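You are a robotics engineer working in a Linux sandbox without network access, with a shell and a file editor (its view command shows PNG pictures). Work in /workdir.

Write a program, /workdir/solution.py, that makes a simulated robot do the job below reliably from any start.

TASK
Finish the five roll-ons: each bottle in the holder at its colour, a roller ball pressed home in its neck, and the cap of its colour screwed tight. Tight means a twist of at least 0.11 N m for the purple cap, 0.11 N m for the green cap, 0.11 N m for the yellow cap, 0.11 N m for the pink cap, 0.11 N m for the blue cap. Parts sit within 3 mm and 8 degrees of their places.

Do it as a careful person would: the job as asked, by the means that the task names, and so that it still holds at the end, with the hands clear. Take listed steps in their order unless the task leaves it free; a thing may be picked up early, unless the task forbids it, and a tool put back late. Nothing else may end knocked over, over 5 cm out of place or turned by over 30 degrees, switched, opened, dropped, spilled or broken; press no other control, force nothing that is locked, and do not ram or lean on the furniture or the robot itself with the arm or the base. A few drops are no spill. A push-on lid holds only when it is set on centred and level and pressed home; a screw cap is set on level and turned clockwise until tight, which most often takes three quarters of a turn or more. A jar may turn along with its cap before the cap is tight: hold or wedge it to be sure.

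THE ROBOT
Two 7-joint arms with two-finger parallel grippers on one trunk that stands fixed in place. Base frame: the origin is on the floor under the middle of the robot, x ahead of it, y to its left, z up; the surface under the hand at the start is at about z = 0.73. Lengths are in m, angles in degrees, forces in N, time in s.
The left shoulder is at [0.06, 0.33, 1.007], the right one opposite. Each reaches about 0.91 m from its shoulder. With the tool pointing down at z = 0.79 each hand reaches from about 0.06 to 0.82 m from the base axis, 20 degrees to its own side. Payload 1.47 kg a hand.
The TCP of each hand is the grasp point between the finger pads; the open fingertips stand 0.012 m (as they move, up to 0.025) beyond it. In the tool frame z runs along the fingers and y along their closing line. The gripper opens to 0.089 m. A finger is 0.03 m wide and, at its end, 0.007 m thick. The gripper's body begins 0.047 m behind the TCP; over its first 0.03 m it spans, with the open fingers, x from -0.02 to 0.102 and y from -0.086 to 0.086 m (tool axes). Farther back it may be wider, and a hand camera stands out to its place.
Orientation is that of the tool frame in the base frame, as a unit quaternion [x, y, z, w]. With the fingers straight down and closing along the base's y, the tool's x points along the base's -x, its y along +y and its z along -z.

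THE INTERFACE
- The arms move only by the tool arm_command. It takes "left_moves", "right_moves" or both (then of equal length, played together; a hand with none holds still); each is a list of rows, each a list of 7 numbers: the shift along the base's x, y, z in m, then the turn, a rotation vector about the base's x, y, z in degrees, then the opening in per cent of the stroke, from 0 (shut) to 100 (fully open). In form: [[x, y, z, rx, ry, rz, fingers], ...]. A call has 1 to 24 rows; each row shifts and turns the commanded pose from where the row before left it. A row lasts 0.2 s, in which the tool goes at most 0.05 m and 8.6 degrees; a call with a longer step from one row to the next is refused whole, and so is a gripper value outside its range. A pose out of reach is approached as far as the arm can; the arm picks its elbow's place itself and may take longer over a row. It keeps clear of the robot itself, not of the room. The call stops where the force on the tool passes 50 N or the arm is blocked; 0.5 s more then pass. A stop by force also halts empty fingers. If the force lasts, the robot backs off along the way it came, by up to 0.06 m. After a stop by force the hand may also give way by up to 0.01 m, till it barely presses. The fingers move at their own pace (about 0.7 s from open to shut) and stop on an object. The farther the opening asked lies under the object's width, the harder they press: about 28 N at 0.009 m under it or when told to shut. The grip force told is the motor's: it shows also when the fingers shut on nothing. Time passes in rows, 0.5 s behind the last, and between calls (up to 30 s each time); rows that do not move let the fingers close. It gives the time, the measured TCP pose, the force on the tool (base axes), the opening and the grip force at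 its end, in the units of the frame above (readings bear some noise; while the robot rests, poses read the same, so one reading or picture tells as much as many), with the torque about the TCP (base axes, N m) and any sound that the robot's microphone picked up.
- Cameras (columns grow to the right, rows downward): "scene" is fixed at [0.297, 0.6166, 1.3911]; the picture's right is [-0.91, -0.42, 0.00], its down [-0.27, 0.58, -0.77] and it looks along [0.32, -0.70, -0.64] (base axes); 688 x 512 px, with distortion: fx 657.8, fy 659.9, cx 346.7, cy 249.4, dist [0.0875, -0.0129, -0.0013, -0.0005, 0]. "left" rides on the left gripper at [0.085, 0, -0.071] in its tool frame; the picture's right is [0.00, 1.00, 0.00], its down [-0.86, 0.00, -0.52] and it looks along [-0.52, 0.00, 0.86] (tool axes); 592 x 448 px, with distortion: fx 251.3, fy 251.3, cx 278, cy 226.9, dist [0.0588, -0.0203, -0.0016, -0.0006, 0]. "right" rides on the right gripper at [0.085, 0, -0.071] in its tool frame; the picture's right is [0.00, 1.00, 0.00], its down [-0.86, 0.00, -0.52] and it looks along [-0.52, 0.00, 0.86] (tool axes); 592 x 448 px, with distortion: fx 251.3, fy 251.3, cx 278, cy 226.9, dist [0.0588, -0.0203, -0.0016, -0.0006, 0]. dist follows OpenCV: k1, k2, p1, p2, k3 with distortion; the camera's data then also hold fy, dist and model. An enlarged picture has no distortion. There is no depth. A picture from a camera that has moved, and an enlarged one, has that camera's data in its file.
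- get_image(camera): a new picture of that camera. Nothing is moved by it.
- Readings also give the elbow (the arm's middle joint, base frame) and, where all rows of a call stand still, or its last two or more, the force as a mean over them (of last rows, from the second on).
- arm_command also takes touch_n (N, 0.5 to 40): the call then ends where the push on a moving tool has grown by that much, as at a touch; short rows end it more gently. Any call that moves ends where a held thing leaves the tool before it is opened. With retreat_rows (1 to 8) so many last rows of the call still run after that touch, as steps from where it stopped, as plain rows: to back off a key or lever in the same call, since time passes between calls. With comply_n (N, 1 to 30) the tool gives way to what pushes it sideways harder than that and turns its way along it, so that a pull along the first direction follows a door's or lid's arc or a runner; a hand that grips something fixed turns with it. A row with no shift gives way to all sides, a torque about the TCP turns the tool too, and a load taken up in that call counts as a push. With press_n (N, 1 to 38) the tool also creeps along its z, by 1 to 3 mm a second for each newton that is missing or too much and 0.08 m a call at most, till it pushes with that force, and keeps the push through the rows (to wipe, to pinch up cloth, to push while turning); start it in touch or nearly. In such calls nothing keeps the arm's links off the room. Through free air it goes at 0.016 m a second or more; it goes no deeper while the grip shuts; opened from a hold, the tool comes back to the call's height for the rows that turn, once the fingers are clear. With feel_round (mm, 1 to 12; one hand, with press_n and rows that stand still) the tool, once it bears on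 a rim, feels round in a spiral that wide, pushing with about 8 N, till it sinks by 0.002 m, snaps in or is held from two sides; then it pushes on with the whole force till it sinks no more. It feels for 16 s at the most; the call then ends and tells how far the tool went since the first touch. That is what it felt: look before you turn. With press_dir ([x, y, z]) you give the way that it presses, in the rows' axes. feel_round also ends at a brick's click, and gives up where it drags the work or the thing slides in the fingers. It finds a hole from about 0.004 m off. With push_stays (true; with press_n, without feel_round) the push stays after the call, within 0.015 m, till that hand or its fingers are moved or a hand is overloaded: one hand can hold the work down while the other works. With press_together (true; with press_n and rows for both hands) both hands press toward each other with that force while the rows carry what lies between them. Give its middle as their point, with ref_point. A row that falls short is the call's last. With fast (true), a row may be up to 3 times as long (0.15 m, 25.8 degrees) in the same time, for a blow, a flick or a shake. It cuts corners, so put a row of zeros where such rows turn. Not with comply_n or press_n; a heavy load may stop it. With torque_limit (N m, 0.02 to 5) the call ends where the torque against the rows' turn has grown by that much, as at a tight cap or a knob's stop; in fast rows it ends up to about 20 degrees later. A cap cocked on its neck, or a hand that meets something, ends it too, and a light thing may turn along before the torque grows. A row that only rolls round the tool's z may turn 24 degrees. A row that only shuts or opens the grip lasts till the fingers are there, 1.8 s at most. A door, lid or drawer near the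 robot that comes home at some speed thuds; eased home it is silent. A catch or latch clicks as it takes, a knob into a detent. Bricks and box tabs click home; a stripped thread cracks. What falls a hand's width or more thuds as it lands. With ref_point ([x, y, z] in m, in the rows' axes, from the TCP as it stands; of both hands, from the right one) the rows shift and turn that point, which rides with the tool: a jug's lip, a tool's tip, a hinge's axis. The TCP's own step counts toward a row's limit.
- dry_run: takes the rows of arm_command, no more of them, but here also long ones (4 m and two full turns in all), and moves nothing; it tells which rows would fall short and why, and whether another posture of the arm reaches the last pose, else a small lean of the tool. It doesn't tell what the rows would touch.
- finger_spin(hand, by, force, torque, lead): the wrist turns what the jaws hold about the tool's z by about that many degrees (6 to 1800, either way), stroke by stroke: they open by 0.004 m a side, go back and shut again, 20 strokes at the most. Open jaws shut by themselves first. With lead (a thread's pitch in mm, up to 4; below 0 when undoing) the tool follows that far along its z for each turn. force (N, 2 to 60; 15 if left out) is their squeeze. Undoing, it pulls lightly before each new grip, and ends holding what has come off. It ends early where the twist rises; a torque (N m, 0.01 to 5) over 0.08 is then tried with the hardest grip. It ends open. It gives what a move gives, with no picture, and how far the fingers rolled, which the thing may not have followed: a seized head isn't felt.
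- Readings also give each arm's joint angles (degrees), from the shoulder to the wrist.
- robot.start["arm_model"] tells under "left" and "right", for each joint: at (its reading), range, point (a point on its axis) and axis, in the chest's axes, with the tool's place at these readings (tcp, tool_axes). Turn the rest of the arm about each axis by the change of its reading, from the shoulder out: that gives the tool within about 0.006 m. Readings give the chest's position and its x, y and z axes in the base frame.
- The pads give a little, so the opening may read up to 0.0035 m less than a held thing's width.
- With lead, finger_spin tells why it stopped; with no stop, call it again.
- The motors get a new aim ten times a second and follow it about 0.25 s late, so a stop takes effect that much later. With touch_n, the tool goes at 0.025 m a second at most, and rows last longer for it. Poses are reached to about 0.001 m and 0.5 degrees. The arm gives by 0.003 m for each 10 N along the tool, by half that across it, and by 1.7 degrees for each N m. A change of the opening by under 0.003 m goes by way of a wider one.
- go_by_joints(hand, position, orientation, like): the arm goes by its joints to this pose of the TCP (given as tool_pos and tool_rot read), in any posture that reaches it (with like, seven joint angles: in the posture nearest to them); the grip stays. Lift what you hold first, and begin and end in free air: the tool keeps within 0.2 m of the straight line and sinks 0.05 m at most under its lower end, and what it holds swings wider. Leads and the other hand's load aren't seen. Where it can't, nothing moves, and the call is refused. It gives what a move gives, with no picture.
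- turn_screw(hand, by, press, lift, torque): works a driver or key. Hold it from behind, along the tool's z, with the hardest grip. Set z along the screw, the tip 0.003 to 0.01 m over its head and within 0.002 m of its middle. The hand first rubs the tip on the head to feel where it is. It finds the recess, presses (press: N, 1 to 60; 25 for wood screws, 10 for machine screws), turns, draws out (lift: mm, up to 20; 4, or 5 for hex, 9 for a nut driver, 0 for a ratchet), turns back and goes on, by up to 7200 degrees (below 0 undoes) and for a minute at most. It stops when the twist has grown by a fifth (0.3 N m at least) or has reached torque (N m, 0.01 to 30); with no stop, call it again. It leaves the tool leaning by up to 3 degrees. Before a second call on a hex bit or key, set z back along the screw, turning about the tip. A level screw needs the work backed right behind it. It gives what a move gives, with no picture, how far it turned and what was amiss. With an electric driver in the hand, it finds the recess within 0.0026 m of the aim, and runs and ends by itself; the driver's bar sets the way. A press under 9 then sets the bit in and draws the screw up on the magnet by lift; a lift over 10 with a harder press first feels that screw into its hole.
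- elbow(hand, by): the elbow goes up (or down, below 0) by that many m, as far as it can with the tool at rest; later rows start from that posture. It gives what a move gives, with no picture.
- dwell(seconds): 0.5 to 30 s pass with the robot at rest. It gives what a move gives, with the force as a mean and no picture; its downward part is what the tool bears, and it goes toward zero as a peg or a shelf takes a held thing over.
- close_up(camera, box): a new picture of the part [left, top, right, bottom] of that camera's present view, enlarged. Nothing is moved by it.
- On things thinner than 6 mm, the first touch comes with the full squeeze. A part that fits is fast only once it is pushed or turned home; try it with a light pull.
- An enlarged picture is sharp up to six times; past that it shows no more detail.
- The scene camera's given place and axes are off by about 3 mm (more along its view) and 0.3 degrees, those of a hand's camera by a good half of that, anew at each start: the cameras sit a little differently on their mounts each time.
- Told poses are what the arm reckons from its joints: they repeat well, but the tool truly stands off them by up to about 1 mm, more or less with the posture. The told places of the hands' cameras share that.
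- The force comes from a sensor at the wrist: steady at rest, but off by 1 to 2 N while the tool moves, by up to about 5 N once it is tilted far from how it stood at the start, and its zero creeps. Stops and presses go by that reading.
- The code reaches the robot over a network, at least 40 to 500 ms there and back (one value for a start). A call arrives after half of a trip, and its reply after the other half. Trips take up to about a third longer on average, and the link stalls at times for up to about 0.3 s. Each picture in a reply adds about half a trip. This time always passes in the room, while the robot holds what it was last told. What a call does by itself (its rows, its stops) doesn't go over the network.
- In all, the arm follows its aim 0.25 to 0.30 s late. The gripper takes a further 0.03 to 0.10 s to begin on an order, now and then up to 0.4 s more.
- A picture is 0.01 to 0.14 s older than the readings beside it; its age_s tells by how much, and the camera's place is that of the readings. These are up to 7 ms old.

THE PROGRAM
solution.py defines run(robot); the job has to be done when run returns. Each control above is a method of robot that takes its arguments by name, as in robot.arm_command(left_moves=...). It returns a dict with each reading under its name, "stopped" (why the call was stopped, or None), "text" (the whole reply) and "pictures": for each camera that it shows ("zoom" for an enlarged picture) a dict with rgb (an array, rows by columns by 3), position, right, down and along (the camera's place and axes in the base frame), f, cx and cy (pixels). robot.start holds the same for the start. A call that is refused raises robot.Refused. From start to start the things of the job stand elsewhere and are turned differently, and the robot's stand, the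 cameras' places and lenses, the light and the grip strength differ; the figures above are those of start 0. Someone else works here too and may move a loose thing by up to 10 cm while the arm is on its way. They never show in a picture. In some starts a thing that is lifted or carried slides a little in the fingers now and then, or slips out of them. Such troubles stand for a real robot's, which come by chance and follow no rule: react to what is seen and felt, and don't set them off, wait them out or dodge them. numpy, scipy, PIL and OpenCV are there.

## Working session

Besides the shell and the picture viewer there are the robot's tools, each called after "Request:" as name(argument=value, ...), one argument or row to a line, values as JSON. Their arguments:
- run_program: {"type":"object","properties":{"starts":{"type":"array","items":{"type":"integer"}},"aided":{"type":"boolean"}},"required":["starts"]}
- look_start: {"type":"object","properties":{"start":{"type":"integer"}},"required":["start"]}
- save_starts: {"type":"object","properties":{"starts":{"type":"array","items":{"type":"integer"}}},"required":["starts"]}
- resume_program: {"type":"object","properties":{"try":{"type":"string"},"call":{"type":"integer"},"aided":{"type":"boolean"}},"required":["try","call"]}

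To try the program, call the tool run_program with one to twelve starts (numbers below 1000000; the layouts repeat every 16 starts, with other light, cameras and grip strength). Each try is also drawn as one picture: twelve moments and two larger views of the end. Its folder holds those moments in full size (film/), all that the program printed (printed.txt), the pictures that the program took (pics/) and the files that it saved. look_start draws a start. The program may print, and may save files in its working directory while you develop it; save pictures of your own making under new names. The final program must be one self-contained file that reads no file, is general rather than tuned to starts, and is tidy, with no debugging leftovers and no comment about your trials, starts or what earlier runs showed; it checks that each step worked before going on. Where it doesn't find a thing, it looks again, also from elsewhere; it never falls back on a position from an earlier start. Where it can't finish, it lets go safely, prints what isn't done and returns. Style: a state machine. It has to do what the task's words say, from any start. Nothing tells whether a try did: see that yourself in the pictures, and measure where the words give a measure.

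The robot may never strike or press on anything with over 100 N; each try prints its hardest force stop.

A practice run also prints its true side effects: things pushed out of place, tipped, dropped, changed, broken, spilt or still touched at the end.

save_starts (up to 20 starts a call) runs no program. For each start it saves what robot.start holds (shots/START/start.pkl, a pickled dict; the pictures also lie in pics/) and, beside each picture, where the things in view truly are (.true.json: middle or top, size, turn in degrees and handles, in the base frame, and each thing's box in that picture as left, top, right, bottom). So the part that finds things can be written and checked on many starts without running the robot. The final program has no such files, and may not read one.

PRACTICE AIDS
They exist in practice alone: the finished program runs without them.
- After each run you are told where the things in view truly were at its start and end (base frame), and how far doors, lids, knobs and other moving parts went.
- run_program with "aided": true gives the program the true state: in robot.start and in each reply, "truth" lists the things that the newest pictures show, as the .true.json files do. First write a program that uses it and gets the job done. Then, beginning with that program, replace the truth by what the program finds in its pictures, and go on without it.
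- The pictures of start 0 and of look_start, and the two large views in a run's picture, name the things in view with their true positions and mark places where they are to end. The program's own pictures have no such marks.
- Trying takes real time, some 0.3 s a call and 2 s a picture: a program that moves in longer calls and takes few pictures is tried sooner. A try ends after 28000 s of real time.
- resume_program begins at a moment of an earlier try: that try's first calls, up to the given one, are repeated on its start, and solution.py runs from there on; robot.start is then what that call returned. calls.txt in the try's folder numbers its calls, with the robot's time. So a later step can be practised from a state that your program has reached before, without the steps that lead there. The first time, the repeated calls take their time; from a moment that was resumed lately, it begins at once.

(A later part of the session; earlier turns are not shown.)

```bash
cd /workdir && cat dev/s8*.py
```

```text
# ---------------------------------------------------------------------------- the job

SURVEY = ((0.46, 0.34, 10), (0.68, 0.34, 22), (0.68, 0.11, 22), (0.46, 0.11, 10))  # x, y to its side, tilt
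ELSEWHERE = ((0, 0), (-0.05, 0.06), (-0.03, -0.07))  # shifts for looking again
PUSH = {"bottle": 6, "ball": 20, "cap": 5}  # the force that tells that a part has gone in
# Heights over a part's home: where it meets the rim if it is off its line, and where it bears if it has gone in.
CATCHES_AT = {"bottle": 0.020, "ball": 0.009, "cap": 0.015}
BEARS_BETWEEN = {"bottle": (-0.006, 0.006), "ball": (-0.005, 0.0065), "cap": (0.0, 0.0095)}
NUDGE = {"bottle": 0.0025, "ball": 0.0018, "cap": 0.0012}  # the step of feeling for the way in
NUDGES = ((0, 0), (-1, 0), (1, 0), (0, 1), (0, -1), (-1.2, 1.2), (1.2, -1.2), (-1.2, -1.2), (1.2, 1.2))
PROUD = 0.0025  # a part that stands higher than this is not home
PRESS_FORCE = 30
TWIST, THREAD_PITCH = 0.2, 2.5
PARK_JOINTS = [0, -22, 0, 136, 0, 66, 0]
PATIENCE = 16  # setbacks with one roll-on before it is given up


class Job:
    """The state machine. Each state is a method that does one step and returns the next state."""

    def __init__(self, robot):
        self.robot = robot
        self.arms = {hand: Arm(robot, hand) for hand in HANDS}
        self.arm = self.arms["right"]  # the one at work; the other is parked
        self.scene = Scene()
        self.plan = None
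        self.goal = None  # the pose that the arm last set out for
        self.colour = None  # of the roll-on being worked on
        self.top = None  # its top part, as last seen
        self.unchecked = []  # colours whose stacks are to be looked at
        self.inspected = False
        self.setbacks = Counter()
        self.surveys = 0
        self.stale = 0  # surveys in a row that were made for a change in the surroundings

    def run(self):
        state = self.survey
        while state:
            try:
                state = state()
            except (Trouble, self.robot.Refused) as trouble:
                print(f"{state.__name__}: {trouble}")
                if isinstance(trouble, OutOfReach):
                    self.scene.barred.append((self.arm.hand, self.goal))
                self.setbacks[self.colour] += 1
                hopeless = self.setbacks[None] > PATIENCE or self.setbacks.total() > 4 * PATIENCE
                state = None if state == self.finish else self.finish if hopeless else self.recover
        self.report()

    def report(self):
        scene, finished = self.scene, 0
        for colour in COLOURS:
            faults = [f"no {kind}" for kind in KINDS[scene.filled[colour]:]]
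            faults += [f"the {kind} is loose" for kind in KINDS[1:scene.filled[colour]]
                       if (kind, colour) not in scene.fast]
            if faults:
                print(f"Not done: the {colour} roll-on ({', '.join(faults)}).")
            finished += not faults
        print(f"{finished} of {len(COLOURS)} roll-ons are finished.")

    # ---- moving about

    def raised(self, pose):
        """The pose, lifted to travelling height if it is lower."""
        held = self.arm.held
        cruising = pose.cruising(WIDTH[held.kind] if held else self.arm.opening, held)
        return max(pose, cruising, key=lambda option: option.p[2])

    def rise(self):
        above = self.raised(self.arm.pose)
        if above.p[2] > self.arm.pose.p[2] + 0.002:
            self.arm.move(above, step=0.02)

    def travel(self, goal):
        """Goes over the parts to the pose, drawing back from tall things where it must."""
        arm, self.goal = self.arm, goal
        self.rise()
        arm.raise_elbow()
        goal, paths = self.raised(goal.unwound(arm.hand)), []
        for back in (0, 0.06, 0.12, 0.2):
            shift = np.array([-back, 0, back / 3])
            stops = [arm.pose, *([arm.pose.shifted(shift), goal.shifted(shift)] if back else []), goal]
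            path = [self.raised(pose) for start, end in itertools.pairwise(stops)
                    for pose in start.steps(end, 0.035)]
            paths.append((min(self.scene.overhead.clearance(pose, 0.05) for pose in path) - back / 50, path))
            if paths[-1][0] > 0.005:
                break
        arm.move(*max(paths, key=lambda option: option[0])[1])
        arm.raise_elbow()

    def park(self):
        """Takes the hand aside; an arm that is wound up is brought into its plain posture there."""
        arm, place = self.arm, Pose(PARK[self.arm.hand], 0, 0)
        with suppress(OutOfReach):
            self.travel(place)
        if arm.wound_up or not arm.pose.near(place, 0.05, 30):
            with suppress(self.robot.Refused):
                arm.read(self.robot.go_by_joints(hand=arm.hand, position=place.p.tolist(), orientation=[1, 0, 0, 0],
                                                 like=PARK_JOINTS))

    def use(self, hand):
        if hand != self.arm.hand or self.arm.wound_up:
            self.park()
            self.arm = self.arms[hand]

    def let_go(self):
        arm = self.arm
        arm.grip(min(span(arm.held) + RELEASE_SPARE, STROKE))
        arm.held = None

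    def mind_load(self):
        if not self.arm.holds(self.arm.held):
            raise Trouble(f"the {self.arm.held} is no longer in the fingers")

    def take_hold(self, part):
        """Shuts the fingers on the part between them and lifts it."""
        arm, opening = self.arm, max(self.arm.opening, WIDTH[part.kind] + RELEASE_SPARE)
        arm.grip(0)
        if not arm.holds(arm.pose.take(part)):
            arm.grip(opening)
            raise Trouble(f"the fingers did not shut on the {part}")
        arm.held = arm.pose.take(part)
        arm.held.p[1] -= arm.held.middle[1]
        arm.held.sunk = 0.0
        self.rise()
        self.mind_load()

    def straddle(self):
        """Brings the open fingers down around the top part of the stack."""
        arm, kind = self.arm, self.top.kind
        grip = pinching(self.top.world((0, 0, GRIP_AT[kind])), arm.pose.yaw, 0, WIDTH[kind])
        arm.opening = 0.04
        arm.move(self.raised(grip))
        if arm.creep(grip, touch=5):
            raise Trouble(f"the fingers touched something on their way to the {self.top}")

    def review(self, *colours):
        self.unchecked += [colour for colour in colours if colour not in self.unchecked]

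    # ---- states

    def survey(self):
        """Looks over the whole table with both hands."""
        shift = ELSEWHERE[self.surveys % len(ELSEWHERE)]
        self.surveys += 1
        views = []
        for hand in sorted(HANDS, key=lambda hand: (hand == self.arm.hand) == (self.surveys == 1)):
            self.use(hand)
            arm, own = self.arm, []
            for x, y, tilt in SURVEY:
                self.travel(Pose(np.array([x + shift[0], (y + shift[1]) * SIDE[hand], 1.0]), 0, tilt))
                if not arm.calibrated:
                    arm.calibrate()
                if arm.opening:
                    arm.grip(0)
                own.append(arm.look())
            arm.table_rgb = table_colour(own)
            for view in own:
                view.table_rgb = arm.table_rgb
            views += own
        self.scene.survey(views)
        return self.choose

    def choose(self):
        """Picks the next step: all the bottles first, then the balls, then the caps."""
        scene = self.scene
        alive = [colour for colour in COLOURS if self.setbacks[colour] < PATIENCE]
        self.unchecked = [colour for colour in self.unchecked if colour in alive]
        if self.unchecked:
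            self.colour = self.unchecked[0]
            return self.check
        level = min((scene.filled[colour] for colour in alive), default=len(KINDS))
        if level == len(KINDS):
            return self.finish if self.inspected else self.inspect
        colours = [colour for colour in alive if scene.filled[colour] == level]
        parts = [part for part in scene.loose if part.kind == KINDS[level] and part.colour in (None, *colours)]
        self.colour = colours[0]
        if not parts:
            self.setbacks[self.colour] += 1
            self.review(*colours)
            scene.doubts.clear()
            raise Trouble(f"no {KINDS[level]} for the {self.colour} roll-on is to be seen")
        plans = scene.plans(parts, colours)
        if not plans:
            neighbours = [other for other in scene.loose
                          if any(gap(other.middle, part.middle) < 0.07 for part in parts)]
            plans = [plan for part in neighbours if not part.lying for plan in scene.relay_plans(part)]
            self.setbacks[self.colour] += 1
        if not plans:
            scene.barred.clear()
            scene.doubts += parts
            raise Trouble(f"there is no way to take the {parts[0]}")
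        self.plan = min(plans, key=lambda plan: plan.cost + 0.5 * (plan.hand != self.arm.hand))
        self.colour = self.plan.colour or self.plan.part.colour or self.colour
        return self.approach

    def approach(self):
        """Goes over the part and looks at it closely."""
        scene, plan = self.scene, self.plan
        self.use(plan.hand)
        arm = self.arm
        arm.opening = plan.opening
        self.travel(plan.grip)
        views = arm.examine(plan.part.middle, LENGTH[plan.part.kind] / 2 + 0.02)
        part = scene.refit(plan.part, views)
        if part.score < CLOSE_MATCH[part.kind] or (part.kind == "ball" and not shiny_top(part, views[1])):
            scene.doubts.append(plan.part)
            raise Trouble(f"the {part} is not where it was")
        scene.loose[scene.loose.index(plan.part)] = part
        if self.stale < 2 and scene.changed(views[0], part.middle):
            self.stale += 1
            return self.survey
        self.stale = 0

        grip = following(plan.grip, plan.part, part)
        if grip is None or scene.room(part).clearance(grip, WIDTH[part.kind], plan.opening) < 0:
            self.setbacks[self.colour] += 0.5
            return self.choose
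        plan.part, plan.grip = part, grip.unwound(arm.hand)
        return self.grasp

    def grasp(self):
        """Comes down around the part, shuts the fingers and lifts it."""
        arm, plan = self.arm, self.plan
        arm.move(self.raised(plan.grip))
        if arm.creep(plan.grip, touch=5):
            self.scene.barred.append((arm.hand, plan.grip))
            raise Trouble(f"the fingers touched something on their way to the {plan.part}")
        self.scene.loose.remove(plan.part)
        self.take_hold(plan.part)
        return self.carry

    def carry(self):
        self.travel(self.plan.release)
        self.mind_load()
        return self.align if self.plan.colour else self.set_down

    def align(self):
        """Brings the part just over its seat, looking at both till they are in line."""
        arm, scene, colour = self.arm, self.scene, self.colour
        kind = arm.held.kind
        for _ in range(5):
            seat = scene.seat(kind, colour)
            rim = seat.p + UP * (RIM[kind] - HOME[kind])
            views = arm.examine((rim + arm.load[0].middle) / 2, np.linalg.norm(rim - arm.load[0].middle) / 2 + 0.02)
            self.mind_load()
            arm.refit_held(views)
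            scene.refit_holder(views, arm.load)
            seat = scene.seat(kind, colour)
            if kind != "bottle":
                seat.p[:2] = scene.refit_seated(KINDS[KINDS.index(kind) - 1], colour, views, arm.load).p[:2]
            yaw = arm.pose.yaw + (wrap(seat.yaw - arm.pose.yaw, 90) if kind == "bottle" else 0)
            self.plan.release = placing(arm.held, seat.p, yaw, self.plan.release.tilt)
            ready = self.plan.release.shifted(UP * (RIM[kind] - HOME[kind] + 0.02))
            in_line = gap(ready.p, arm.pose.p) < 0.002 and ready.near(arm.pose, 0.02, 6)
            if in_line:
                return self.seat
            arm.move(Pose(np.r_[ready.p[:2], max(ready.p[2], arm.pose.p[2])], ready.yaw, ready.tilt), ready, step=0.02)
        raise Trouble(f"the {arm.held} does not come in line with its seat")

    def seat(self):
        """Lowers the part till it bears, feels around if that is on a rim, and lets it go once it is in."""
        arm, colour, kind = self.arm, self.colour, self.arm.held.kind
        self.review(colour)
        for nudge in NUDGES:
            home = self.plan.release.shifted(turn("z", arm.pose.yaw)[:, :2] @ nudge * NUDGE[kind])
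            above = home.shifted(UP * (CATCHES_AT[kind] + 0.005))
            arm.move(above.shifted(UP * max(arm.pose.p[2] - above.p[2], 0)))
            if not arm.creep(above, touch=5):
                arm.creep(above.shifted(-UP * 0.003), home.shifted(-UP * (0.007 + PUSH[kind] / 1000)),
                          touch=PUSH[kind], step=0.001)
            self.mind_load()
            height, snapped = arm.pose.p[2] - home.p[2], kind == "ball" and "snap" in arm.text
            if height < BEARS_BETWEEN[kind][0]:
                break
            if snapped or height < BEARS_BETWEEN[kind][1]:
                self.let_go()
                self.scene.filled[colour] += 1
                self.scene.fast.discard((kind, colour))
                if snapped:
                    self.scene.fast.add((kind, colour))
                self.rise()
                return self.choose
        raise Trouble(f"the {arm.held} does not go in")

    def set_down(self):
        """Sets the held part on a bare spot of the table, upright if it was taken for that."""
        arm = self.arm
        place = np.r_[self.plan.release.hold(arm.held).middle[:2], TABLE]
        views = arm.examine(arm.load[0].middle, LENGTH[arm.held.kind] / 2 + 0.015)
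        self.mind_load()
        if not bare(views[0].without(arm.load), place, 0.015):
            self.scene.block(place)
            raise Trouble(f"the spot for the {arm.held} is taken")
        arm.refit_held(views)
        down = placing(arm.held, place, arm.pose.yaw, arm.pose.tilt)
        arm.move(self.raised(down))
        if not arm.creep(down.shifted(UP * 0.008), touch=5):
            arm.creep(down.shifted(-UP * 0.008), touch=3, step=0.0007)
        self.mind_load()
        part = arm.load[0]
        self.let_go()
        self.scene.loose.append(resting(part.kind, part.colour, part.middle, TABLE, part.yaw,
                                        LYING_PITCH[part.kind] if part.lying else 0 if part.upright else 180))
        self.setbacks[self.colour] += 0.5
        self.rise()
        return self.choose

    def check(self):
        """Looks at a stack and sees what its top part still needs."""
        scene, colour = self.scene, self.colour
        kind = KINDS[max(scene.filled[colour] - 1, 0)]
        hand, pose = scene.over(colour, self.arm)
        self.use(hand)
        self.arm.opening = 0.04
        self.travel(pose)
        views = self.arm.examine(scene.seat(kind, colour).middle, LENGTH[kind] / 2 + 0.02)
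        scene.refit_holder(views, [scene.seat(kind, colour) for kind in KINDS])
        count, expected = scene.count(colour, views), scene.filled[colour]
        if count != expected:
            scene.filled[colour] = count
            raise Trouble(f"the {colour} stack has {count} parts, not {expected}")
        if count:
            self.top = scene.refit_seated(kind, colour, views, rise=0.005)
            proud = self.top.p[2] - scene.seat(kind, colour).p[2] > PROUD
            if kind != "bottle" and (kind, colour) not in scene.fast:
                return self.press if kind == "ball" else self.screw
            if kind != "ball" and proud:
                self.setbacks[colour] += 1
                return self.press if kind == "bottle" else self.retake
        self.unchecked.remove(colour)
        return self.choose

    def press(self):
        """Pushes the top part home with the shut fingertips, and feels whether it got there."""
        arm, scene, kind = self.arm, self.scene, self.top.kind
        top = np.r_[self.top.p[:2], scene.seat(kind, self.colour).p[2] + LENGTH[kind]]
        home = pinching(top, arm.pose.yaw, 0, 0)
        arm.grip(0)
        arm.move(self.raised(home))
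        arm.creep(home.shifted(UP * 0.01), touch=5)
        arm.creep(home.shifted(-UP * 0.035), touch=PRESS_FORCE, step=0.001)
        height = arm.pose.p[2] - home.p[2]
        self.rise()
        if abs(height) > PROUD:
            self.setbacks[self.colour] += 1
            return self.retake if height > 0 else self.choose
        if kind == "ball":
            scene.fast.add((kind, self.colour))
        return self.choose

    def screw(self):
        """Turns the cap till the twist has risen well above what is asked."""
        self.straddle()
        for _ in range(2):
            self.arm.spin(1080, force=15, torque=TWIST, lead=THREAD_PITCH)
            if self.arm.stopped:
                break
        tight = "rose to the torque" in (self.arm.stopped or "")
        self.rise()
        if not tight:
            self.setbacks[self.colour] += 1
            return self.retake
        self.scene.fast.add(("cap", self.colour))
        return self.check

    def retake(self):
        """Takes off a top part that will not go home, so as to set it on afresh."""
        arm, scene, top = self.arm, self.scene, self.top
        self.straddle()
        if top.kind == "cap":
            scene.fast.discard(("cap", self.colour))
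            start = arm.pose.p
            arm.spin(-1080, force=30, lead=-THREAD_PITCH)
            top = top.at(top.p + arm.pose.p - start)
        self.plan = Plan(0, arm.hand, top, arm.pose, arm.opening, arm.pose, self.colour)
        self.take_hold(top)
        scene.filled[self.colour] -= 1
        return self.align

    def inspect(self):
        """Has every roll-on looked at once more."""
        self.inspected = True
        self.review(*COLOURS)
        return self.choose

    def empty_hand(self):
        """Sets a held part down on a free spot. One that was lost may have fallen into its seat."""
        arm = self.arm
        if arm.held and not arm.holds(arm.held):
            self.let_go()
            self.review(self.colour)
        if arm.held:
            room = self.scene.room()
            _, release = self.scene.releasing(room, arm.hand, arm.held, room.free_spots(), ANY_YAW, arm.pose.tilt)
            self.plan.release = release or self.plan.grip
            self.travel(self.plan.release)
            self.set_down()

    def recover(self):
        self.empty_hand()
        self.rise()
        return self.survey

    def finish(self):
        """Lets go of what is held, if need be right below, and takes the hands clear."""
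        arm = self.arm
        try:
            self.empty_hand()
        except Trouble:
            if arm.held:
                arm.creep(Pose(np.r_[arm.pose.p[:2], TABLE], arm.pose.yaw, arm.pose.tilt), touch=4)
                self.let_go()
        self.park()


def run(robot):
    Job(robot).run()
```

```bash
cd /workdir && cat dev/s6_scene.py dev/s7_arm.py
```

```text
# ---------------------------------------------------------------------------- the scene

# Heights over a pocket's floor: of each part's base when it is home, and of what it passes on its way there.
HOME = {"bottle": 0.0, "ball": 0.063, "cap": 0.0585}
RIM = {"bottle": 0.020, "ball": 0.072, "cap": 0.089}
LIKENESS = {"bottle": 0.15, "ball": 0.3, "cap": 0.6}  # above which a seated part counts as seen
CLOSE_MATCH = {"bottle": 0.3, "ball": 0.6, "cap": 0.55, "holder": 0.5}
GRIP_SPARES, RELEASE_SPARE = (0.015, 0.008), 0.010
DETOUR = 15  # the cost of setting a part down on the way


@dataclass
class Plan:
    """Who takes a part how, and where to: into a colour's pocket or, without one, onto the table."""
    cost: float
    hand: str
    part: Thing
    grip: Pose
    opening: float = None
    release: Pose = None
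    colour: str = None


def cheapest(plans):
    """The plans that can be done, the cheapest first."""
    return sorted((plan for plan in plans if np.isfinite(plan.cost)), key=lambda plan: plan.cost)


class Scene:
    """What is known to be where, and the ways to move it."""

    def __init__(self):
        self.holder = self.rack = None
        self.loose = []
        self.filled = dict.fromkeys(COLOURS, 0)  # how many parts each pocket has
        self.fast = set()  # (kind, colour) of the balls that are pressed home and the caps that are tight
        self.doubts = []  # finds that came to nothing
        self.barred = []  # hands and poses that did not work
        self.strangers = heights([])
        self.overhead = Room(self.strangers)

    def seat(self, kind, colour):
        """The part as it is to sit at that colour."""
        return Thing(kind, None if kind == "ball" else colour, pocket(self.holder, colour) + UP * HOME[kind],
                     turn("z", self.holder.yaw), SUNK[kind])

    def stack(self, colour):
        return [self.seat(kind, colour) for kind in KINDS[:self.filled[colour]]]

    def seated(self, but=None):
        return [part for colour in COLOURS if colour != but for part in self.stack(colour)]

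    @property
    def fixtures(self):
        return [thing for thing in (self.holder, self.rack) if thing]

    def room(self, part=None, colour=None):
        """The room that is left by everything but this part and this colour's stack."""
        things = self.fixtures + self.seated(but=colour) + [other for other in self.loose if other is not part]
        return Room(np.maximum(self.strangers, heights(things)))

    def survey(self, views):
        """Finds everything anew in these pictures of the whole table."""
        self.loose = []
        holder = best_fit(fit_together(self.sights(guess, views), on_floor(guess), (0.01, 0.006, 0.004))
                          for guess in holder_guesses(views, self.holder))
        if holder.score < GOOD_MATCH["holder"]:
            raise Trouble("the holder is not to be seen")
        self.holder, self.rack = holder, find_rack(views)
        wanted = [(kind, None if kind == "ball" else colour)
                  for colour in COLOURS for kind in KINDS[self.filled[colour]:]]
        self.loose = find_parts(views, wanted, self.fixtures, self.seated(), self.doubts)
        self.loose = [right_way_round(part, self.unblocked(part, views)) if part.kind == "cap" else part
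                      for part in self.loose]
        self.strangers = strangers(views, self.fixtures + self.seated() + self.loose)
        self.overhead = Room(self.strangers)

    def unblocked(self, thing, views, held=()):
        """The views without the parts that may stand before this one."""
        others = [other for other in self.seated() + self.loose if gap(other.middle, thing.middle) > 0.006]
        return [view.without([*held, *(other for other in others
                                       if view.depth(other.middle) < view.depth(thing.middle))]) for view in views]

    def refit(self, part, views):
        """The loose part as these close pictures show it."""
        views = self.unblocked(part, views)
        found = settle(part.kind, part.colour, part.middle[:2], views, self.fixtures)
        if part.kind == "cap":
            found = right_way_round(found.flipped() if found.axis @ part.axis < 0 else found, views)
        return fit(found, views, on_floor(found), (0.0015, 0.001), sharp=True)

    def changed(self, view, point):
        """Whether the picture shows bare table where something near the point was last seen."""
        spots = [part.middle for part in self.loose] + [pocket(self.holder, colour) for colour in COLOURS]
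        return any(gap(spot, point) < 0.17 and view.shows(spot) and bare(view, spot) for spot in spots)

    def block(self, spot):
        """Notes that something unknown stands at this spot."""
        near = np.hypot(*np.moveaxis(GRID - spot[:2], 2, 0)) < 0.03
        self.strangers[near] = np.maximum(self.strangers[near], TABLE + LENGTH["bottle"])

    def sights(self, holder, views, held=()):
        """The holder at this pose and the parts in it, each with its own unblocked views."""
        scene = copy.copy(self)
        scene.holder = holder
        sights = [(holder, [view.without([*held, *scene.seated(), *self.loose]) for view in views])]
        for colour in COLOURS:
            stack = scene.stack(colour)
            sights += [(part, scene.unblocked(part, views, [*held, *stack[index + 1:]]))
                       for index, part in enumerate(stack)
                       if part.kind == "bottle" or (part.kind == "cap" and ("cap", colour) in self.fast)]
        return sights

    def refit_holder(self, views, held=()):
        """Fits the holder, with what is in it, to close pictures; the arm's readings may be a little off."""
        holder = standing("holder", self.holder.colour, self.holder.p, TABLE, self.holder.yaw)
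        slack = [slide((1, 0, 0), 0.002), slide((0, 1, 0), 0.002), pivot(UP, 0.4)]
        moved = fit_together(self.sights(holder, views, held), on_floor(holder), (0.014, 0.01, 0.006, 0.004))
        stayed, moved = (fit_together(self.sights(guess, views, held), slack, (0.003, 0.002))
                         for guess in (holder, moved))
        holder = moved if moved.score > stayed.score + 0.04 else stayed
        holder = fit_together(self.sights(holder, views, held), [*slack, slide(UP, 0.0004)], (0.0015, 0.001), True)
        if match(self.sights(holder, views, held)[:1]) < CLOSE_MATCH["holder"]:
            raise Trouble("the holder is not where it was")
        self.holder = holder

    def refit_seated(self, kind, colour, views, held=(), rise=0.0002):
        """The part in this colour's stack as close pictures show it; it may stand higher by about rise."""
        part = self.seat(kind, colour)
        views = self.unblocked(part, views, [*held, *self.stack(colour)[KINDS.index(kind) + 1:]])
        freedoms = [slide((1, 0, 0), 0.0006), slide((0, 1, 0), 0.0006), slide(UP, rise)]
        freedoms += [pivot(UP, 2)] * (kind == "bottle")
        part = best_fit(fit(part.at(part.p + UP * start), views, freedoms, (0.004, 0.002)) for start in (0, rise))
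        return fit(part, views, freedoms, (0.0015, 0.001), sharp=True)

    def count(self, colour, views):
        """How many parts close pictures show in this colour's stack."""
        parts = [self.seat(kind, colour) for kind in KINDS]
        bottle, ball, cap = (likeness(part, self.unblocked(part, views)) > LIKENESS[part.kind] for part in parts)
        return 0 if not bottle else 3 if cap else 2 if ball else 1

    def allowed(self, hand, pose):
        return not any(hand == who and pose.near(barred, 0.02, 20) for who, barred in self.barred)

    def taking(self, room, hand, part, grips, cost):
        """A plan that leads nowhere yet, with the easiest of these grips; they all span the part alike."""
        grips = [grip for grip in grips if self.allowed(hand, grip)]
        openings = [min(span(grip.take(part)) + spare, STROKE) for grip in grips[:1] for spare in GRIP_SPARES]
        extra, grip, opening = room.easiest(hand, grips, WIDTH[part.kind], openings)
        return Plan(cost + extra, hand, part, grip, opening)

    def releasing(self, room, hand, held, places, yaws, tilt):
        """Cost and pose of the easiest way to set the held part on one of these places."""
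        poses = [placing(held, place, yaw, tilt) for place in places for yaw in yaws]
        poses = [pose for pose in poses if self.allowed(hand, pose)]
        return room.easiest(hand, poses, WIDTH[held.kind], [span(held) + RELEASE_SPARE])[:2]

    def onto(self, plan, room, places, yaws, tilt):
        """The plan, carried on to setting its part on one of these places."""
        cost, release = self.releasing(room, plan.hand, plan.grip.take(plan.part), places, yaws, tilt)
        return replace(plan, cost=plan.cost + cost, release=release)

    def upright_plans(self, part, room):
        """The best grip on a standing part for each hand and tilt."""
        for hand, tilt in itertools.product(HANDS, TILTS):
            yield from cheapest(self.taking(room, hand, part, upright_grips(part, tilt, aside),
                                            tilt / 20 + 1.5 * (aside != 0)) for aside in ASIDES)[:1]

    def plans(self, parts, colours):
        """Ways to bring one of these parts home, or at least nearer to that."""
        rooms, plans = cache(lambda colour: self.room(colour=colour)), []
        for part in parts:
            room = self.room(part)
            if not part.upright:
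                plans += self.righting_plans(part, room) if part.lying else self.laying_plans(part, room)
                continue
            for plan, colour in itertools.product(self.upright_plans(part, room), colours):
                seat = self.seat(part.kind, colour)
                free = all(other is part or gap(other.middle, seat.p) > 0.02 for other in self.loose)
                if free and part.colour in (None, colour):
                    plans.append(self.onto(replace(plan, colour=colour), rooms(colour), [seat.p], grip_yaws(seat),
                                           plan.grip.tilt))
        return cheapest(plans)

    def relay_plans(self, part):
        """Ways to set a standing part down on a free spot between the hands."""
        room = self.room(part)
        spots = [spot for spot in room.free_spots() if gap(spot, part.middle) > 0.06]
        return cheapest(self.onto(replace(plan, cost=plan.cost + 20 * gap(spot, (0.5, 0))), room, [spot], ANY_YAW,
                                  plan.grip.tilt) for plan in self.upright_plans(part, room) for spot in spots)

    def berths(self, part, room):
        """Ways for the part to lie on a free spot so that it can be stood up, each with its cost."""
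        flat = resting(part.kind, part.colour, part.p, TABLE, 0, LYING_PITCH[part.kind])
        held, berths = righting_grip(flat).take(flat), []
        for hand, spot, first in itertools.product(HANDS, room.free_spots(), range(0, 360, 45)):
            cost, grip = self.releasing(room, hand, held, [spot], range(first, first + 45, 15), RIGHTING_TILT[part.kind])
            if grip:
                berths.append((cost, grip.hold(held)))
        return berths

    def to_berths(self, plans, part, room, tilt=None):
        """The plans, carried on to laying the part so that it can be stood up."""
        for plan, (cost, laid) in itertools.product(plans, self.berths(part, room)):
            level = replace(plan.grip, yaw=0, tilt=tilt or plan.grip.tilt)
            yaw = laid.yaw - level.hold(plan.grip.take(part)).yaw
            yield self.onto(replace(plan, cost=plan.cost + cost), room, [np.r_[laid.middle[:2], TABLE]], [yaw], level.tilt)

    def laying_plans(self, part, room):
        """Ways to lay a part down that stands on its head."""
        plans = cheapest(self.taking(room, hand, part, laying_grips(part), DETOUR) for hand in HANDS)
        tilt = RIGHTING_TILT[part.kind]
        yield from self.to_berths(plans, part, room, tilt)
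        for plan in plans:
            yield self.onto(replace(plan, cost=plan.cost + DETOUR), room, room.free_spots(), ANY_YAW, tilt)

    def righting_plans(self, part, room):
        """Ways to stand a lying part up, or else to lay it where that can be done."""
        slanting, grips = righting_grip(part), list(moving_grips(part))
        for hand in HANDS:
            for plan in cheapest([self.taking(room, hand, part, [slanting], DETOUR)]):
                yield self.onto(plan, room, room.free_spots(), ANY_YAW, standing_tilt(slanting.take(part)))
            plans = cheapest(self.taking(room, hand, part, [grip], DETOUR + 5 + cost) for cost, grip in grips)
            yield from self.to_berths(plans[:5], part, room)

    def over(self, colour, arm):
        """Hand and pose for working straight down on this colour's stack, if possible near the arm's pose."""
        top = self.seat("cap", colour).world((0, 0, GRIP_AT["cap"]))
        options = [(hand, pinching(top, yaw, 0, WIDTH["cap"])) for hand in HANDS for yaw in range(0, 360, 10)]
        return min(options, key=lambda option: strain(option[0], option[1].cruising(0.04)) + strain(*option)
                   + (option[0] != arm.hand) + abs(wrap(option[1].yaw - arm.pose.yaw)) / 200
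                   + 100 * (not self.allowed(*option)))


# ---------------------------------------------------------------------------- the arms

class Arm:
    """One arm with its gripper and its camera. Moves start from the measured pose."""

    def __init__(self, robot, hand):
        self.robot, self.hand = robot, hand
        self.lens = robot.start["pictures"][hand]
        self.camera_at, self.calibrated = CAMERA_AT, False
        self.table_rgb = None
        self.opening = STROKE
        self.held = None  # the part in the fingers, in the tool frame
        self.read(robot.start)

    def read(self, reply):
        def reading(name):
            return reply[f"{self.hand}_{name}"]

        p = np.array(reading("tool_pos"), float)
        self.R = Rotation.from_quat(reading("tool_rot")).as_matrix()
        wound = heading(p - SHOULDER[self.hand]) + SIDE[self.hand] * reading("joint angles")[6]
        yaw = wound + wrap(heading(self.R[:, 1]) + 90 - wound)
        along = self.R[:, 2] @ turn("z", yaw)
        self.pose = Pose(p, yaw, heading((-along[2], along[0])))
        self.width, self.swivel = reading("grip_width"), reading("joint angles")[2]
        self.stopped, self.text = reply["stopped"], reply["text"]
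        return self.stopped

    @property
    def load(self):
        """The held part, if there is one, in the base frame."""
        return [self.held.at(self.R @ self.held.p + self.pose.p, self.R @ self.held.R)] if self.held else []

    @property
    def wound_up(self):
        """Whether the shoulder has swung over into its mirrored posture, near its joints' limits."""
        return abs(self.swivel) > 90

    def holds(self, held):
        """Whether the fingers stand as they do on this part, given in the tool frame."""
        return WIDTH[held.kind] - 0.0045 < self.width < span(held) + 0.0035

    def row(self, shift=(0, 0, 0), spin=(0, 0, 0)):
        return [*map(float, shift), *map(float, spin), float(100 * self.opening / STROKE)]

    def rows(self, poses, step, turn_step=8.2):
        rows, last, R = [], self.pose, self.R
        for end in poses:
            for pose in last.steps(end, step, turn_step):
                spin = np.degrees(Rotation.from_matrix(pose.R @ R.T).as_rotvec())
                spin *= min(1, 1.04 * turn_step / max(np.linalg.norm(spin), 1e-9))
                rows.append(self.row(pose.p - last.p, spin))
                last, R = pose, Rotation.from_rotvec(spin, degrees=True).as_matrix() @ R
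        return rows

    def play(self, rows, **options):
        """Runs the rows; gives the reason if they were stopped."""
        for first in range(0, len(rows), 24):
            moves = {f"{self.hand}_moves": rows[first:first + 24]}
            if self.read(self.robot.arm_command(**moves, **options)):
                break
        return self.stopped

    def move(self, *poses, step=0.045):
        """Moves through free air, and ends at rest."""
        rows = self.rows(poses, step)
        for _ in range(3):
            if self.play(rows + [self.row()] * 2):
                raise Trouble(f"the {self.hand} arm was stopped on its way: {self.stopped}")
            if self.pose.near(poses[-1], 0.002, 1.5):
                return
            self.raise_elbow()
            rows = self.rows(poses[-1:], step)
        raise OutOfReach(f"the {self.hand} arm does not get to its place")

    def raise_elbow(self):
        """Keeps the elbow up; left alone, it drifts outward till a joint is at its limit."""
        if not -20 < self.swivel < 35:
            self.read(self.robot.elbow(hand=self.hand, by=0.1))

    def creep(self, *poses, touch, step=0.005):
        """Goes through the poses till the push grows by that force; tells whether it did."""
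        step = max(step, np.linalg.norm(poses[-1].p - self.pose.p) / (24 - len(poses)))
        if self.play(self.rows(poses, step), touch_n=touch):
            return True
        if np.linalg.norm(self.pose.p - poses[-1].p) > 0.004 and "out of reach" in self.text:
            raise OutOfReach(f"the {self.hand} arm does not get down to its place")
        return False

    def grip(self, opening):
        self.opening = opening
        self.play([self.row()] * 2)

    def spin(self, by, **options):
        """Turns what is between the fingers; gives how far they rolled."""
        self.read(self.robot.finger_spin(hand=self.hand, by=by, **options))
        rolled = re.search(r"fingers rolled: *(-?[\d.]+)", self.text)
        return abs(float(rolled.group(1))) if rolled else 0.0

    def view(self, picture, masked=True):
        R = np.array([picture[name] for name in ("right", "down", "along")]).T @ CAMERA_AXES
        view = View(picture, self.pose.p + R @ self.camera_at, self.table_rgb)
        if masked:
            pieces = finger_pieces(self.width) + BODY_PIECES[:1]
            view.hide([piece @ R.T + self.pose.p for piece in pieces], view.focal[0] * 0.015)
        return view

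    def look(self):
        return self.view(self.robot.get_image(camera=self.hand)["pictures"][self.hand])

    def zoom(self, point, radius, masked=True):
        """An enlarged picture that shows that far around the point."""
        seen = CAMERA_AXES @ ((point - self.pose.p) @ self.R - self.camera_at)
        size = np.array(self.lens["rgb"].shape[1::-1])
        half = np.clip(self.lens["f"] * radius / max(seen[2], 0.05), 38, size[1] / 2 - 2) * size / size[1]
        middle = self.lens["f"] * seen[:2] / max(seen[2], 0.05) + (self.lens["cx"], self.lens["cy"])
        middle = np.clip(middle, half, size - half)
        corners = [int(value) for value in (*(middle - half), *(middle + half))]
        return self.view(self.robot.close_up(camera=self.hand, box=corners)["pictures"]["zoom"], masked)

    def examine(self, point, radius):
        """A wide and an enlarged picture, taken at rest."""
        self.read(self.robot.dwell(seconds=0.5))
        return [self.look(), self.zoom(point, radius)]

    def calibrate(self):
        """Finds the camera's true place on the hand, from the open fingers seen against the table."""
        self.grip(STROKE)
        self.table_rgb = table_colour([self.look()])
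        view = self.zoom(self.pose.p, 0.047, masked=False)
        error, score = camera_error(view, self.pose.p, view.axes.T @ CAMERA_AXES)
        if score > 0.65:
            self.camera_at, self.calibrated = CAMERA_AT + error, True

    def refit_held(self, views):
        """Finds how the part sits in the fingers now, as it may have slid up or down."""
        (part,), closing = self.load, self.R[:, 1]
        if part.kind == "ball":  # too little of it shows between the fingers
            return
        freedoms = [slide(UP, 0.004), slide(np.cross(closing, UP), 0.0002), slide(closing, 0.0002)]
        part = best_fit(fit(part.at(part.p - UP * sag), views, freedoms, (0.005, 0.003, 0.002)) for sag in (0, 0.006))
        part = fit(part, views, freedoms, (0.0015, 0.001), sharp=True)
        if part.score > GOOD_MATCH[part.kind]:
            self.held = part.at((part.p - self.pose.p) @ self.R, self.held.R)
```

```bash
cd /workdir && cat dev/s1_shapes.py dev/s2_view.py
```

```text
"""Finishes five roll-ons: bottles into the holder, roller balls pressed home, caps screwed tight.

The hand cameras find everything by fitting known shapes to the outlines in their pictures.
A state machine (class Job) then works through the parts: it looks at each one again just
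before taking it, looks at it in the fingers before setting it down, and checks the result.
Lengths are in m, angles in degrees, forces in N; places are in the robot's base frame.
"""
import copy
import itertools
import re
from collections import Counter
from contextlib import suppress
from dataclasses import dataclass, replace
from functools import cache, cached_property

import cv2
import numpy as np
from scipy import ndimage
from scipy.spatial.transform import Rotation

# ---------------------------------------------------------------------------- shapes

TABLE = 0.73
UP = np.array([0.0, 0.0, 1.0])
HANDS = ("left", "right")
SIDE = {"left": 1, "right": -1}
KINDS = ("bottle", "ball", "cap")  # in the order in which they go together
COLOURS = ("purple", "green", "yellow", "pink", "blue")

HOLDER_SIZE = (0.304, 0.0795, 0.032)
POCKET_PITCH = 0.058
POCKET_FLOOR = 0.012
PATCH_SIZE = (0.036, 0.015)  # the colour mark beside each pocket
PATCH_Y = -0.028
RACK_SIZE = (0.218, 0.043, 0.016)
RACK_PITCH = 0.042

LENGTH = {"bottle": 0.072, "ball": 0.026, "cap": 0.035}
WIDTH = {"bottle": 0.030, "ball": 0.015, "cap": 0.026}  # where the fingers hold it
BALL_STEM = 0.009
LABEL = ((-0.01226, 0.01226), (0.0218, 0.054))  # on each of a bottle's sides


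class Trouble(Exception):
    """A step did not work."""


class OutOfReach(Trouble):
    """An arm did not get to the pose asked for."""


def turn(axis, degrees):
    c, s = np.cos(np.radians(degrees)), np.sin(np.radians(degrees))
    return np.array({"y": [[c, 0, s], [0, 1, 0], [-s, 0, c]], "z": [[c, -s, 0], [s, c, 0], [0, 0, 1]]}[axis])


def wrap(degrees, period=360):
    return (degrees + period / 2) % period - period / 2


def heading(vector):
    return float(np.degrees(np.arctan2(vector[1], vector[0])))


def gap(a, b):
    """Distance between two places as seen from above."""
    return float(np.hypot(a[0] - b[0], a[1] - b[1]))


def ramp(value, zero, one):
    return np.clip((value - zero) / (one - zero), 0, 1)


def box(xs, ys, zs):
    return np.array(list(itertools.product(xs, ys, zs)), float)


def block(size):
    return box((-size[0] / 2, size[0] / 2), (-size[1] / 2, size[1] / 2), (0, size[2]))


def lathe(*profile, corner=0.0, count=32):
    """Corners of a solid of (radius, height) rings; with a corner, of rounded squares."""
    angle = (np.arange(count) + 0.5) * 2 * np.pi / count
    round_ = np.c_[np.cos(angle), np.sin(angle)]
    return np.vstack([np.c_[r * round_ + corner * np.sign(round_), np.full(count, z)]
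                      for r, z in profile])


# Each shape is a list of convex pieces, with its origin under the middle of its base.
SHAPES = {
    "bottle": [lathe((0.0007, 0), (0.003, 0.0022), (0.003, 0.056), (0.0024, 0.0567), corner=0.0117),
               lathe((0.0105, 0.0567), (0.0105, 0.068), (0.0092, 0.072))],
    "ball": [lathe((0.0052, 0), (0.0062, 0.0012), (0.0062, 0.0092)),
             lathe((0.0088, 0.0092), (0.0088, 0.0102)),
             lathe((0.00755, 0.0102), (0.00755, 0.0202), (0.0039, 0.0245), (0.0015, 0.0258))],
    "cap": [lathe((0.0123, 0), (0.01295, 0.0006), (0.01295, 0.033), (0.0116, 0.035))],
    "holder": [block(HOLDER_SIZE)],
    "rack": [block(RACK_SIZE)],
}


class Thing:
    """A shape at a pose. Its own z runs from its base to its top.

    The holder's colour is the list of its marks, in the order of its pockets.
    """

    def __init__(self, kind, colour, p, R=np.eye(3), sunk=0.0):
        self.kind, self.colour = kind, colour
        self.p, self.R = np.array(p, float), R
        self.sunk = sunk  # how much of its length is hidden in a hole
        self.score = 0.0  # how well its outline matched the pictures, 0 to 1

    def __str__(self):
        return f"{self.colour or 'roller'} {self.kind}"

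    def at(self, p, R=None):
        thing = copy.copy(self)
        thing.p, thing.R = np.array(p, float), self.R if R is None else R
        return thing

    def flipped(self):
        """The part in the same place, end for end."""
        return self.at(self.world((0, 0, LENGTH[self.kind])), self.R @ turn("y", 180))

    def world(self, local):
        return np.asarray(local) @ self.R.T + self.p

    def local(self, points):
        return (np.asarray(points) - self.p) @ self.R

    @property
    def pieces(self):
        return [self.world(piece) for piece in SHAPES[self.kind]]

    @property
    def middle(self):
        return self.world([0, 0, LENGTH.get(self.kind, 0) / 2])

    @property
    def axis(self):
        return self.R[:, 2]

    @property
    def yaw(self):
        return heading(self.axis if self.lying else self.R[:, 1]) - (0 if self.lying else 90)

    @property
    def upright(self):
        return self.axis[2] > 0.9

    @property
    def lying(self):
        return abs(self.axis[2]) < 0.5


def standing(kind, colour, xy, floor, yaw=0.0, sunk=0.0):
    return Thing(kind, colour, [xy[0], xy[1], floor], turn("z", yaw), sunk)


def resting(kind, colour, xy, floor, yaw, pitch):
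    """A part with its middle over xy, pitched from upright toward yaw, touching the floor."""
    thing = Thing(kind, colour, np.zeros(3), turn("z", yaw) @ turn("y", pitch))
    thing.p = np.r_[np.asarray(xy[:2]) - thing.middle[:2], floor - np.vstack(thing.pieces)[:, 2].min()]
    return thing


def pocket(holder, colour):
    """The middle of the floor of this colour's pocket."""
    return holder.world([(holder.colour.index(colour) - 2) * POCKET_PITCH, 0, POCKET_FLOOR])


def patch(index):
    """The corners of a pocket's colour mark, in the holder's own frame."""
    return block((*PATCH_SIZE, 0))[::2] + [(index - 2) * POCKET_PITCH, PATCH_Y, HOLDER_SIZE[2]]


# The hand, in the tool frame.
STROKE = 0.0888
CAMERA_AT = np.array([0.085, 0.0, -0.0705])
CAMERA_AXES = np.array([[0, 1, 0], [-0.856, 0, -0.517], [-0.517, 0, 0.856]])


def fingertip(opening):
    """How far the fingertips stand beyond the TCP: the fingers swing on links."""
    return float(np.interp(opening, (0, 0.015, 0.025, 0.04, 0.053, 0.0708, STROKE),
                           (0.0245, 0.0251, 0.0252, 0.024, 0.0224, 0.0186, 0.0124)))


def pad(half, corner, ys, tip):
    """A finger's end: a plate with two rounded corners."""
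    angle = np.radians(np.arange(0, 91, 22.5))
    rim = [(half, tip - 0.04), *zip(half - corner * (1 - np.cos(angle)), tip - corner * (1 - np.sin(angle)))]
    return np.vstack([box((-x, x), ys, (z,)) for x, z in rim])


def finger_pieces(opening):
    y, tip = opening / 2, fingertip(opening)
    link_y = np.interp(opening, (0, 0.018, 0.04, STROKE), (0.052, 0.060, 0.070, 0.086))
    link_z = np.interp(opening, (0, 0.018, 0.04, STROKE), (-0.040, -0.043, -0.049, -0.069))
    finger = [pad(0.016, 0.0042, (y, y + 0.007), tip),
              box((-0.008, 0.008), (y + 0.007, y + 0.014), (tip - 0.045, tip - 0.008)),
              box((-0.014, 0.014), (y, y + 0.018), (tip - 0.05, tip - 0.034)),
              np.vstack([box((-0.011, 0.011), (y + 0.004, y + 0.02), (tip - 0.04,)),
                         box((-0.011, 0.011), (link_y,), (link_z, link_z - 0.012)),
                         box((-0.011, 0.011), (0.012,), (-0.055,))])]
    return finger + [piece * (1, -1, 1) for piece in finger]


# Rubber and metal of the wide open fingers' ends, as they stand out in the hand camera's picture.
SHAPES["pads"] = [piece * (1, side, 1) for side in (1, -1) for piece in (
    pad(0.0146, 0.0028, (0.0445, 0.0465), 0.0110), pad(0.016, 0.0042, (0.0465, 0.0514), 0.0124))]

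BODY_PIECES = [
    np.vstack([box((-0.021, 0.027), (-0.051, 0.051), (-0.05,)),
               box((-0.037, 0.037), (-0.051, 0.051), (-0.155,))]),
    box((-0.056, -0.032), (-0.017, 0.017), (-0.122, -0.08)),
    np.vstack([box((0.094,), (-0.014, 0.014), (-0.064,)), box((0.108,), (-0.014, 0.014), (-0.087,)),
               box((0.072,), (-0.014, 0.014), (-0.077,)), box((0.035,), (-0.014, 0.014), (-0.125,)),
               box((0.087,), (-0.014, 0.014), (-0.102,))]),
    box((-0.04, 0.04), (-0.04, 0.04), (-0.155, -0.25)),
]


# ---------------------------------------------------------------------------- pictures

# Hues as (log red/green, log blue/green), taken relative to the table's colour.
HUES = {"purple": (0.47, 1.0), "green": (-0.85, -0.6), "yellow": (0.07, -1.2),
        "pink": (0.43, 0.41), "blue": (-0.52, 0.88)}


class View:
    """A picture without distortion, with its camera's pose and maps of what each pixel shows."""

    def __init__(self, picture, origin, table_rgb):
        self.origin = origin
        self.axes = np.array([picture[name] for name in ("right", "down", "along")], float)
        self.focal = np.array([picture["f"], picture.get("fy", picture["f"])], float)
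        self.centre = np.array([picture["cx"], picture["cy"]], float)
        self.rgb = np.asarray(picture["rgb"], np.float32)
        self.clear = np.ones(self.rgb.shape[:2], np.float32)  # 0 where the hand is in the way
        if "dist" in picture:
            matrix = np.eye(3)
            matrix[[0, 1], [0, 1]], matrix[:2, 2] = self.focal, self.centre
            self.rgb, self.clear = (cv2.undistort(image, matrix, np.array(picture["dist"], float))
                                    for image in (self.rgb, self.clear))
            self.clear = np.floor(self.clear + 1e-3)
        self.table_rgb = table_rgb
        self.maps = {}

    def depth(self, points):
        return (points - self.origin) @ self.axes[2]

    def project(self, points):
        seen = (points - self.origin) @ self.axes.T
        return seen[..., :2] / np.maximum(seen[..., 2:], 0.005) * self.focal + self.centre

    def facing(self, point, direction):
        """The cosine between this direction and the way from the point to the camera."""
        return direction @ (self.origin - point) / np.linalg.norm(self.origin - point)

    def scale(self, point):
        """Pixels to the metre at that point."""
        return self.focal[0] / max(self.depth(point), 0.02)

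    @staticmethod
    def read(image, pixels):
        flat = np.asarray(pixels, np.float32).reshape(-1, 2)
        rows = np.pad(flat, ((0, -len(flat) % 1024), (0, 0))).reshape(-1, 1024, 2)
        if not len(flat):
            return np.zeros(pixels.shape[:-1] + image.shape[2:], np.float32)
        values = cv2.remap(image, rows, None, cv2.INTER_LINEAR).reshape(-1, *image.shape[2:])
        return values[:len(flat)].reshape(pixels.shape[:-1] + image.shape[2:])

    def shows(self, point):
        return self.read(self.clear, self.project(np.asarray(point))) > 0.9

    def cover(self, pieces, margin=0):
        """Mask of the pixels that these convex pieces cover."""
        mask = np.zeros(self.clear.shape, np.uint8)
        for piece in pieces:
            if self.depth(piece).max() > 0.01:
                corners = np.clip(self.project(piece), -8000, 8000).round().astype(np.int32)
                cv2.fillConvexPoly(mask, cv2.convexHull(corners), 1)
        if margin > 0:
            mask = cv2.distanceTransform(1 - mask, cv2.DIST_L2, 3) <= margin
        return mask > 0

    def hide(self, pieces, margin):
        self.clear = self.clear * ~self.cover(pieces, margin)

    def without(self, things):
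        """This view with these things masked out."""
        view = copy.copy(self)
        view.hide([piece for thing in things for piece in thing.pieces], self.focal[0] * 0.008)
        return view

    @cached_property
    def tones(self):
        """Per pixel: log red/green, log blue/green and log brightness, relative to the table.

        The table's hue is taken from nearby, as sunlight and lamps tint it unevenly.
        """
        logs = np.log((cv2.GaussianBlur(self.rgb, (0, 0), 0.8) + 3) / (self.table_rgb + 3))
        logs = logs.astype(np.float32)
        red, blue, light = logs[..., 0] - logs[..., 1], logs[..., 2] - logs[..., 1], logs.mean(2)
        bare = (self.bare_table(red, blue, light) * self.clear).astype(np.float32)
        small = cv2.resize(np.dstack([red * bare, blue * bare, bare]), None, fx=1 / 8, fy=1 / 8,
                           interpolation=cv2.INTER_AREA)
        small = cv2.GaussianBlur(small, (0, 0), self.focal[0] / 120)
        tint = cv2.resize(small[..., :2] / (small[..., 2:] + 0.02), red.shape[::-1])
        return red - tint[..., 0], blue - tint[..., 1], light

    @staticmethod
    def bare_table(red, blue, light):
        pale, warm = 0.83 * blue - 0.55 * red, 0.83 * red + 0.55 * blue
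        return (ramp(pale, 0.10, 0.06) * ramp(pale, -0.17, -0.11) * ramp(abs(warm), 0.08, 0.045)
                * ramp(light, -1.4, -1.1))

    @cached_property
    def contrast(self):
        """The picture with its hues stressed, for finding edges to a part of a pixel."""
        red, green, blue = cv2.split(cv2.GaussianBlur(self.rgb / self.table_rgb, (0, 0), 1.0))
        return np.dstack([2 * (red - green), 2 * (blue - green), green]).astype(np.float32)

    def map(self, name):
        """How much each pixel looks like a colour, a kind of thing or the bare table, 0 to 1."""
        if name not in self.maps:
            self.maps[name] = self.classify(name).astype(np.float32)
        return self.maps[name]

    def classify(self, name):
        red, blue, light = self.tones
        pale, warm = 0.83 * blue - 0.55 * red, 0.83 * red + 0.55 * blue
        if name in HUES:
            hue = np.array(HUES[name]) / np.dot(HUES[name], HUES[name])
            along, across = red * hue[0] + blue * hue[1], blue * hue[0] - red * hue[1]
            like = ramp(along, 0.3, 0.6) * ramp(abs(across) / np.maximum(along, 0.3), 0.36, 0.2)
            rosy = ramp(red - 0.68 * blue, -0.03, 0.03)
            return like * {"pink": rosy, "purple": 1 - rosy}.get(name, 1)
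        if name == "pale":
            return np.clip(pale, -0.1, 0.1)
        if name == "colour":
            return np.max([self.map(colour) for colour in COLOURS], axis=0)
        if name == "white":
            return ramp(pale, 0.02, 0.12) * ramp(abs(warm), 0.14, 0.07) * ramp(light, -1.3, -0.9)
        if name == "ball":  # a purer white than the sheen on the rack
            return ramp(pale, 0.02, 0.10) * ramp(abs(warm), 0.06, 0.03) * ramp(light, -1.3, -0.9)
        if name == "table":
            return self.bare_table(red, blue, light)
        if name == "brown":
            return ramp(warm, 0.025, 0.08) * ramp(light, 0.3, 0.0) * (1 - self.map("colour"))
        if name == "black":
            return ramp(light - 3 * np.clip(pale, 0, 0.15), -0.75, -1.1)
        if name == "glass":
            return np.maximum(self.map("brown") * ramp(light, -0.4, -0.8), ramp(light, -1.1, -1.5))
        return np.maximum(self.map("glass"), self.map(name.split()[0]))  # "<colour> bottle"


def table_colour(views):
    """The colour of the table, which fills most of the survey pictures."""
    spots = box(np.linspace(0.32, 0.76, 23), np.linspace(-0.4, 0.4, 41), (TABLE,))
    return np.median(np.vstack([view.read(view.rgb, view.project(spots[view.shows(spots)]))
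                                for view in views]), axis=0)
```

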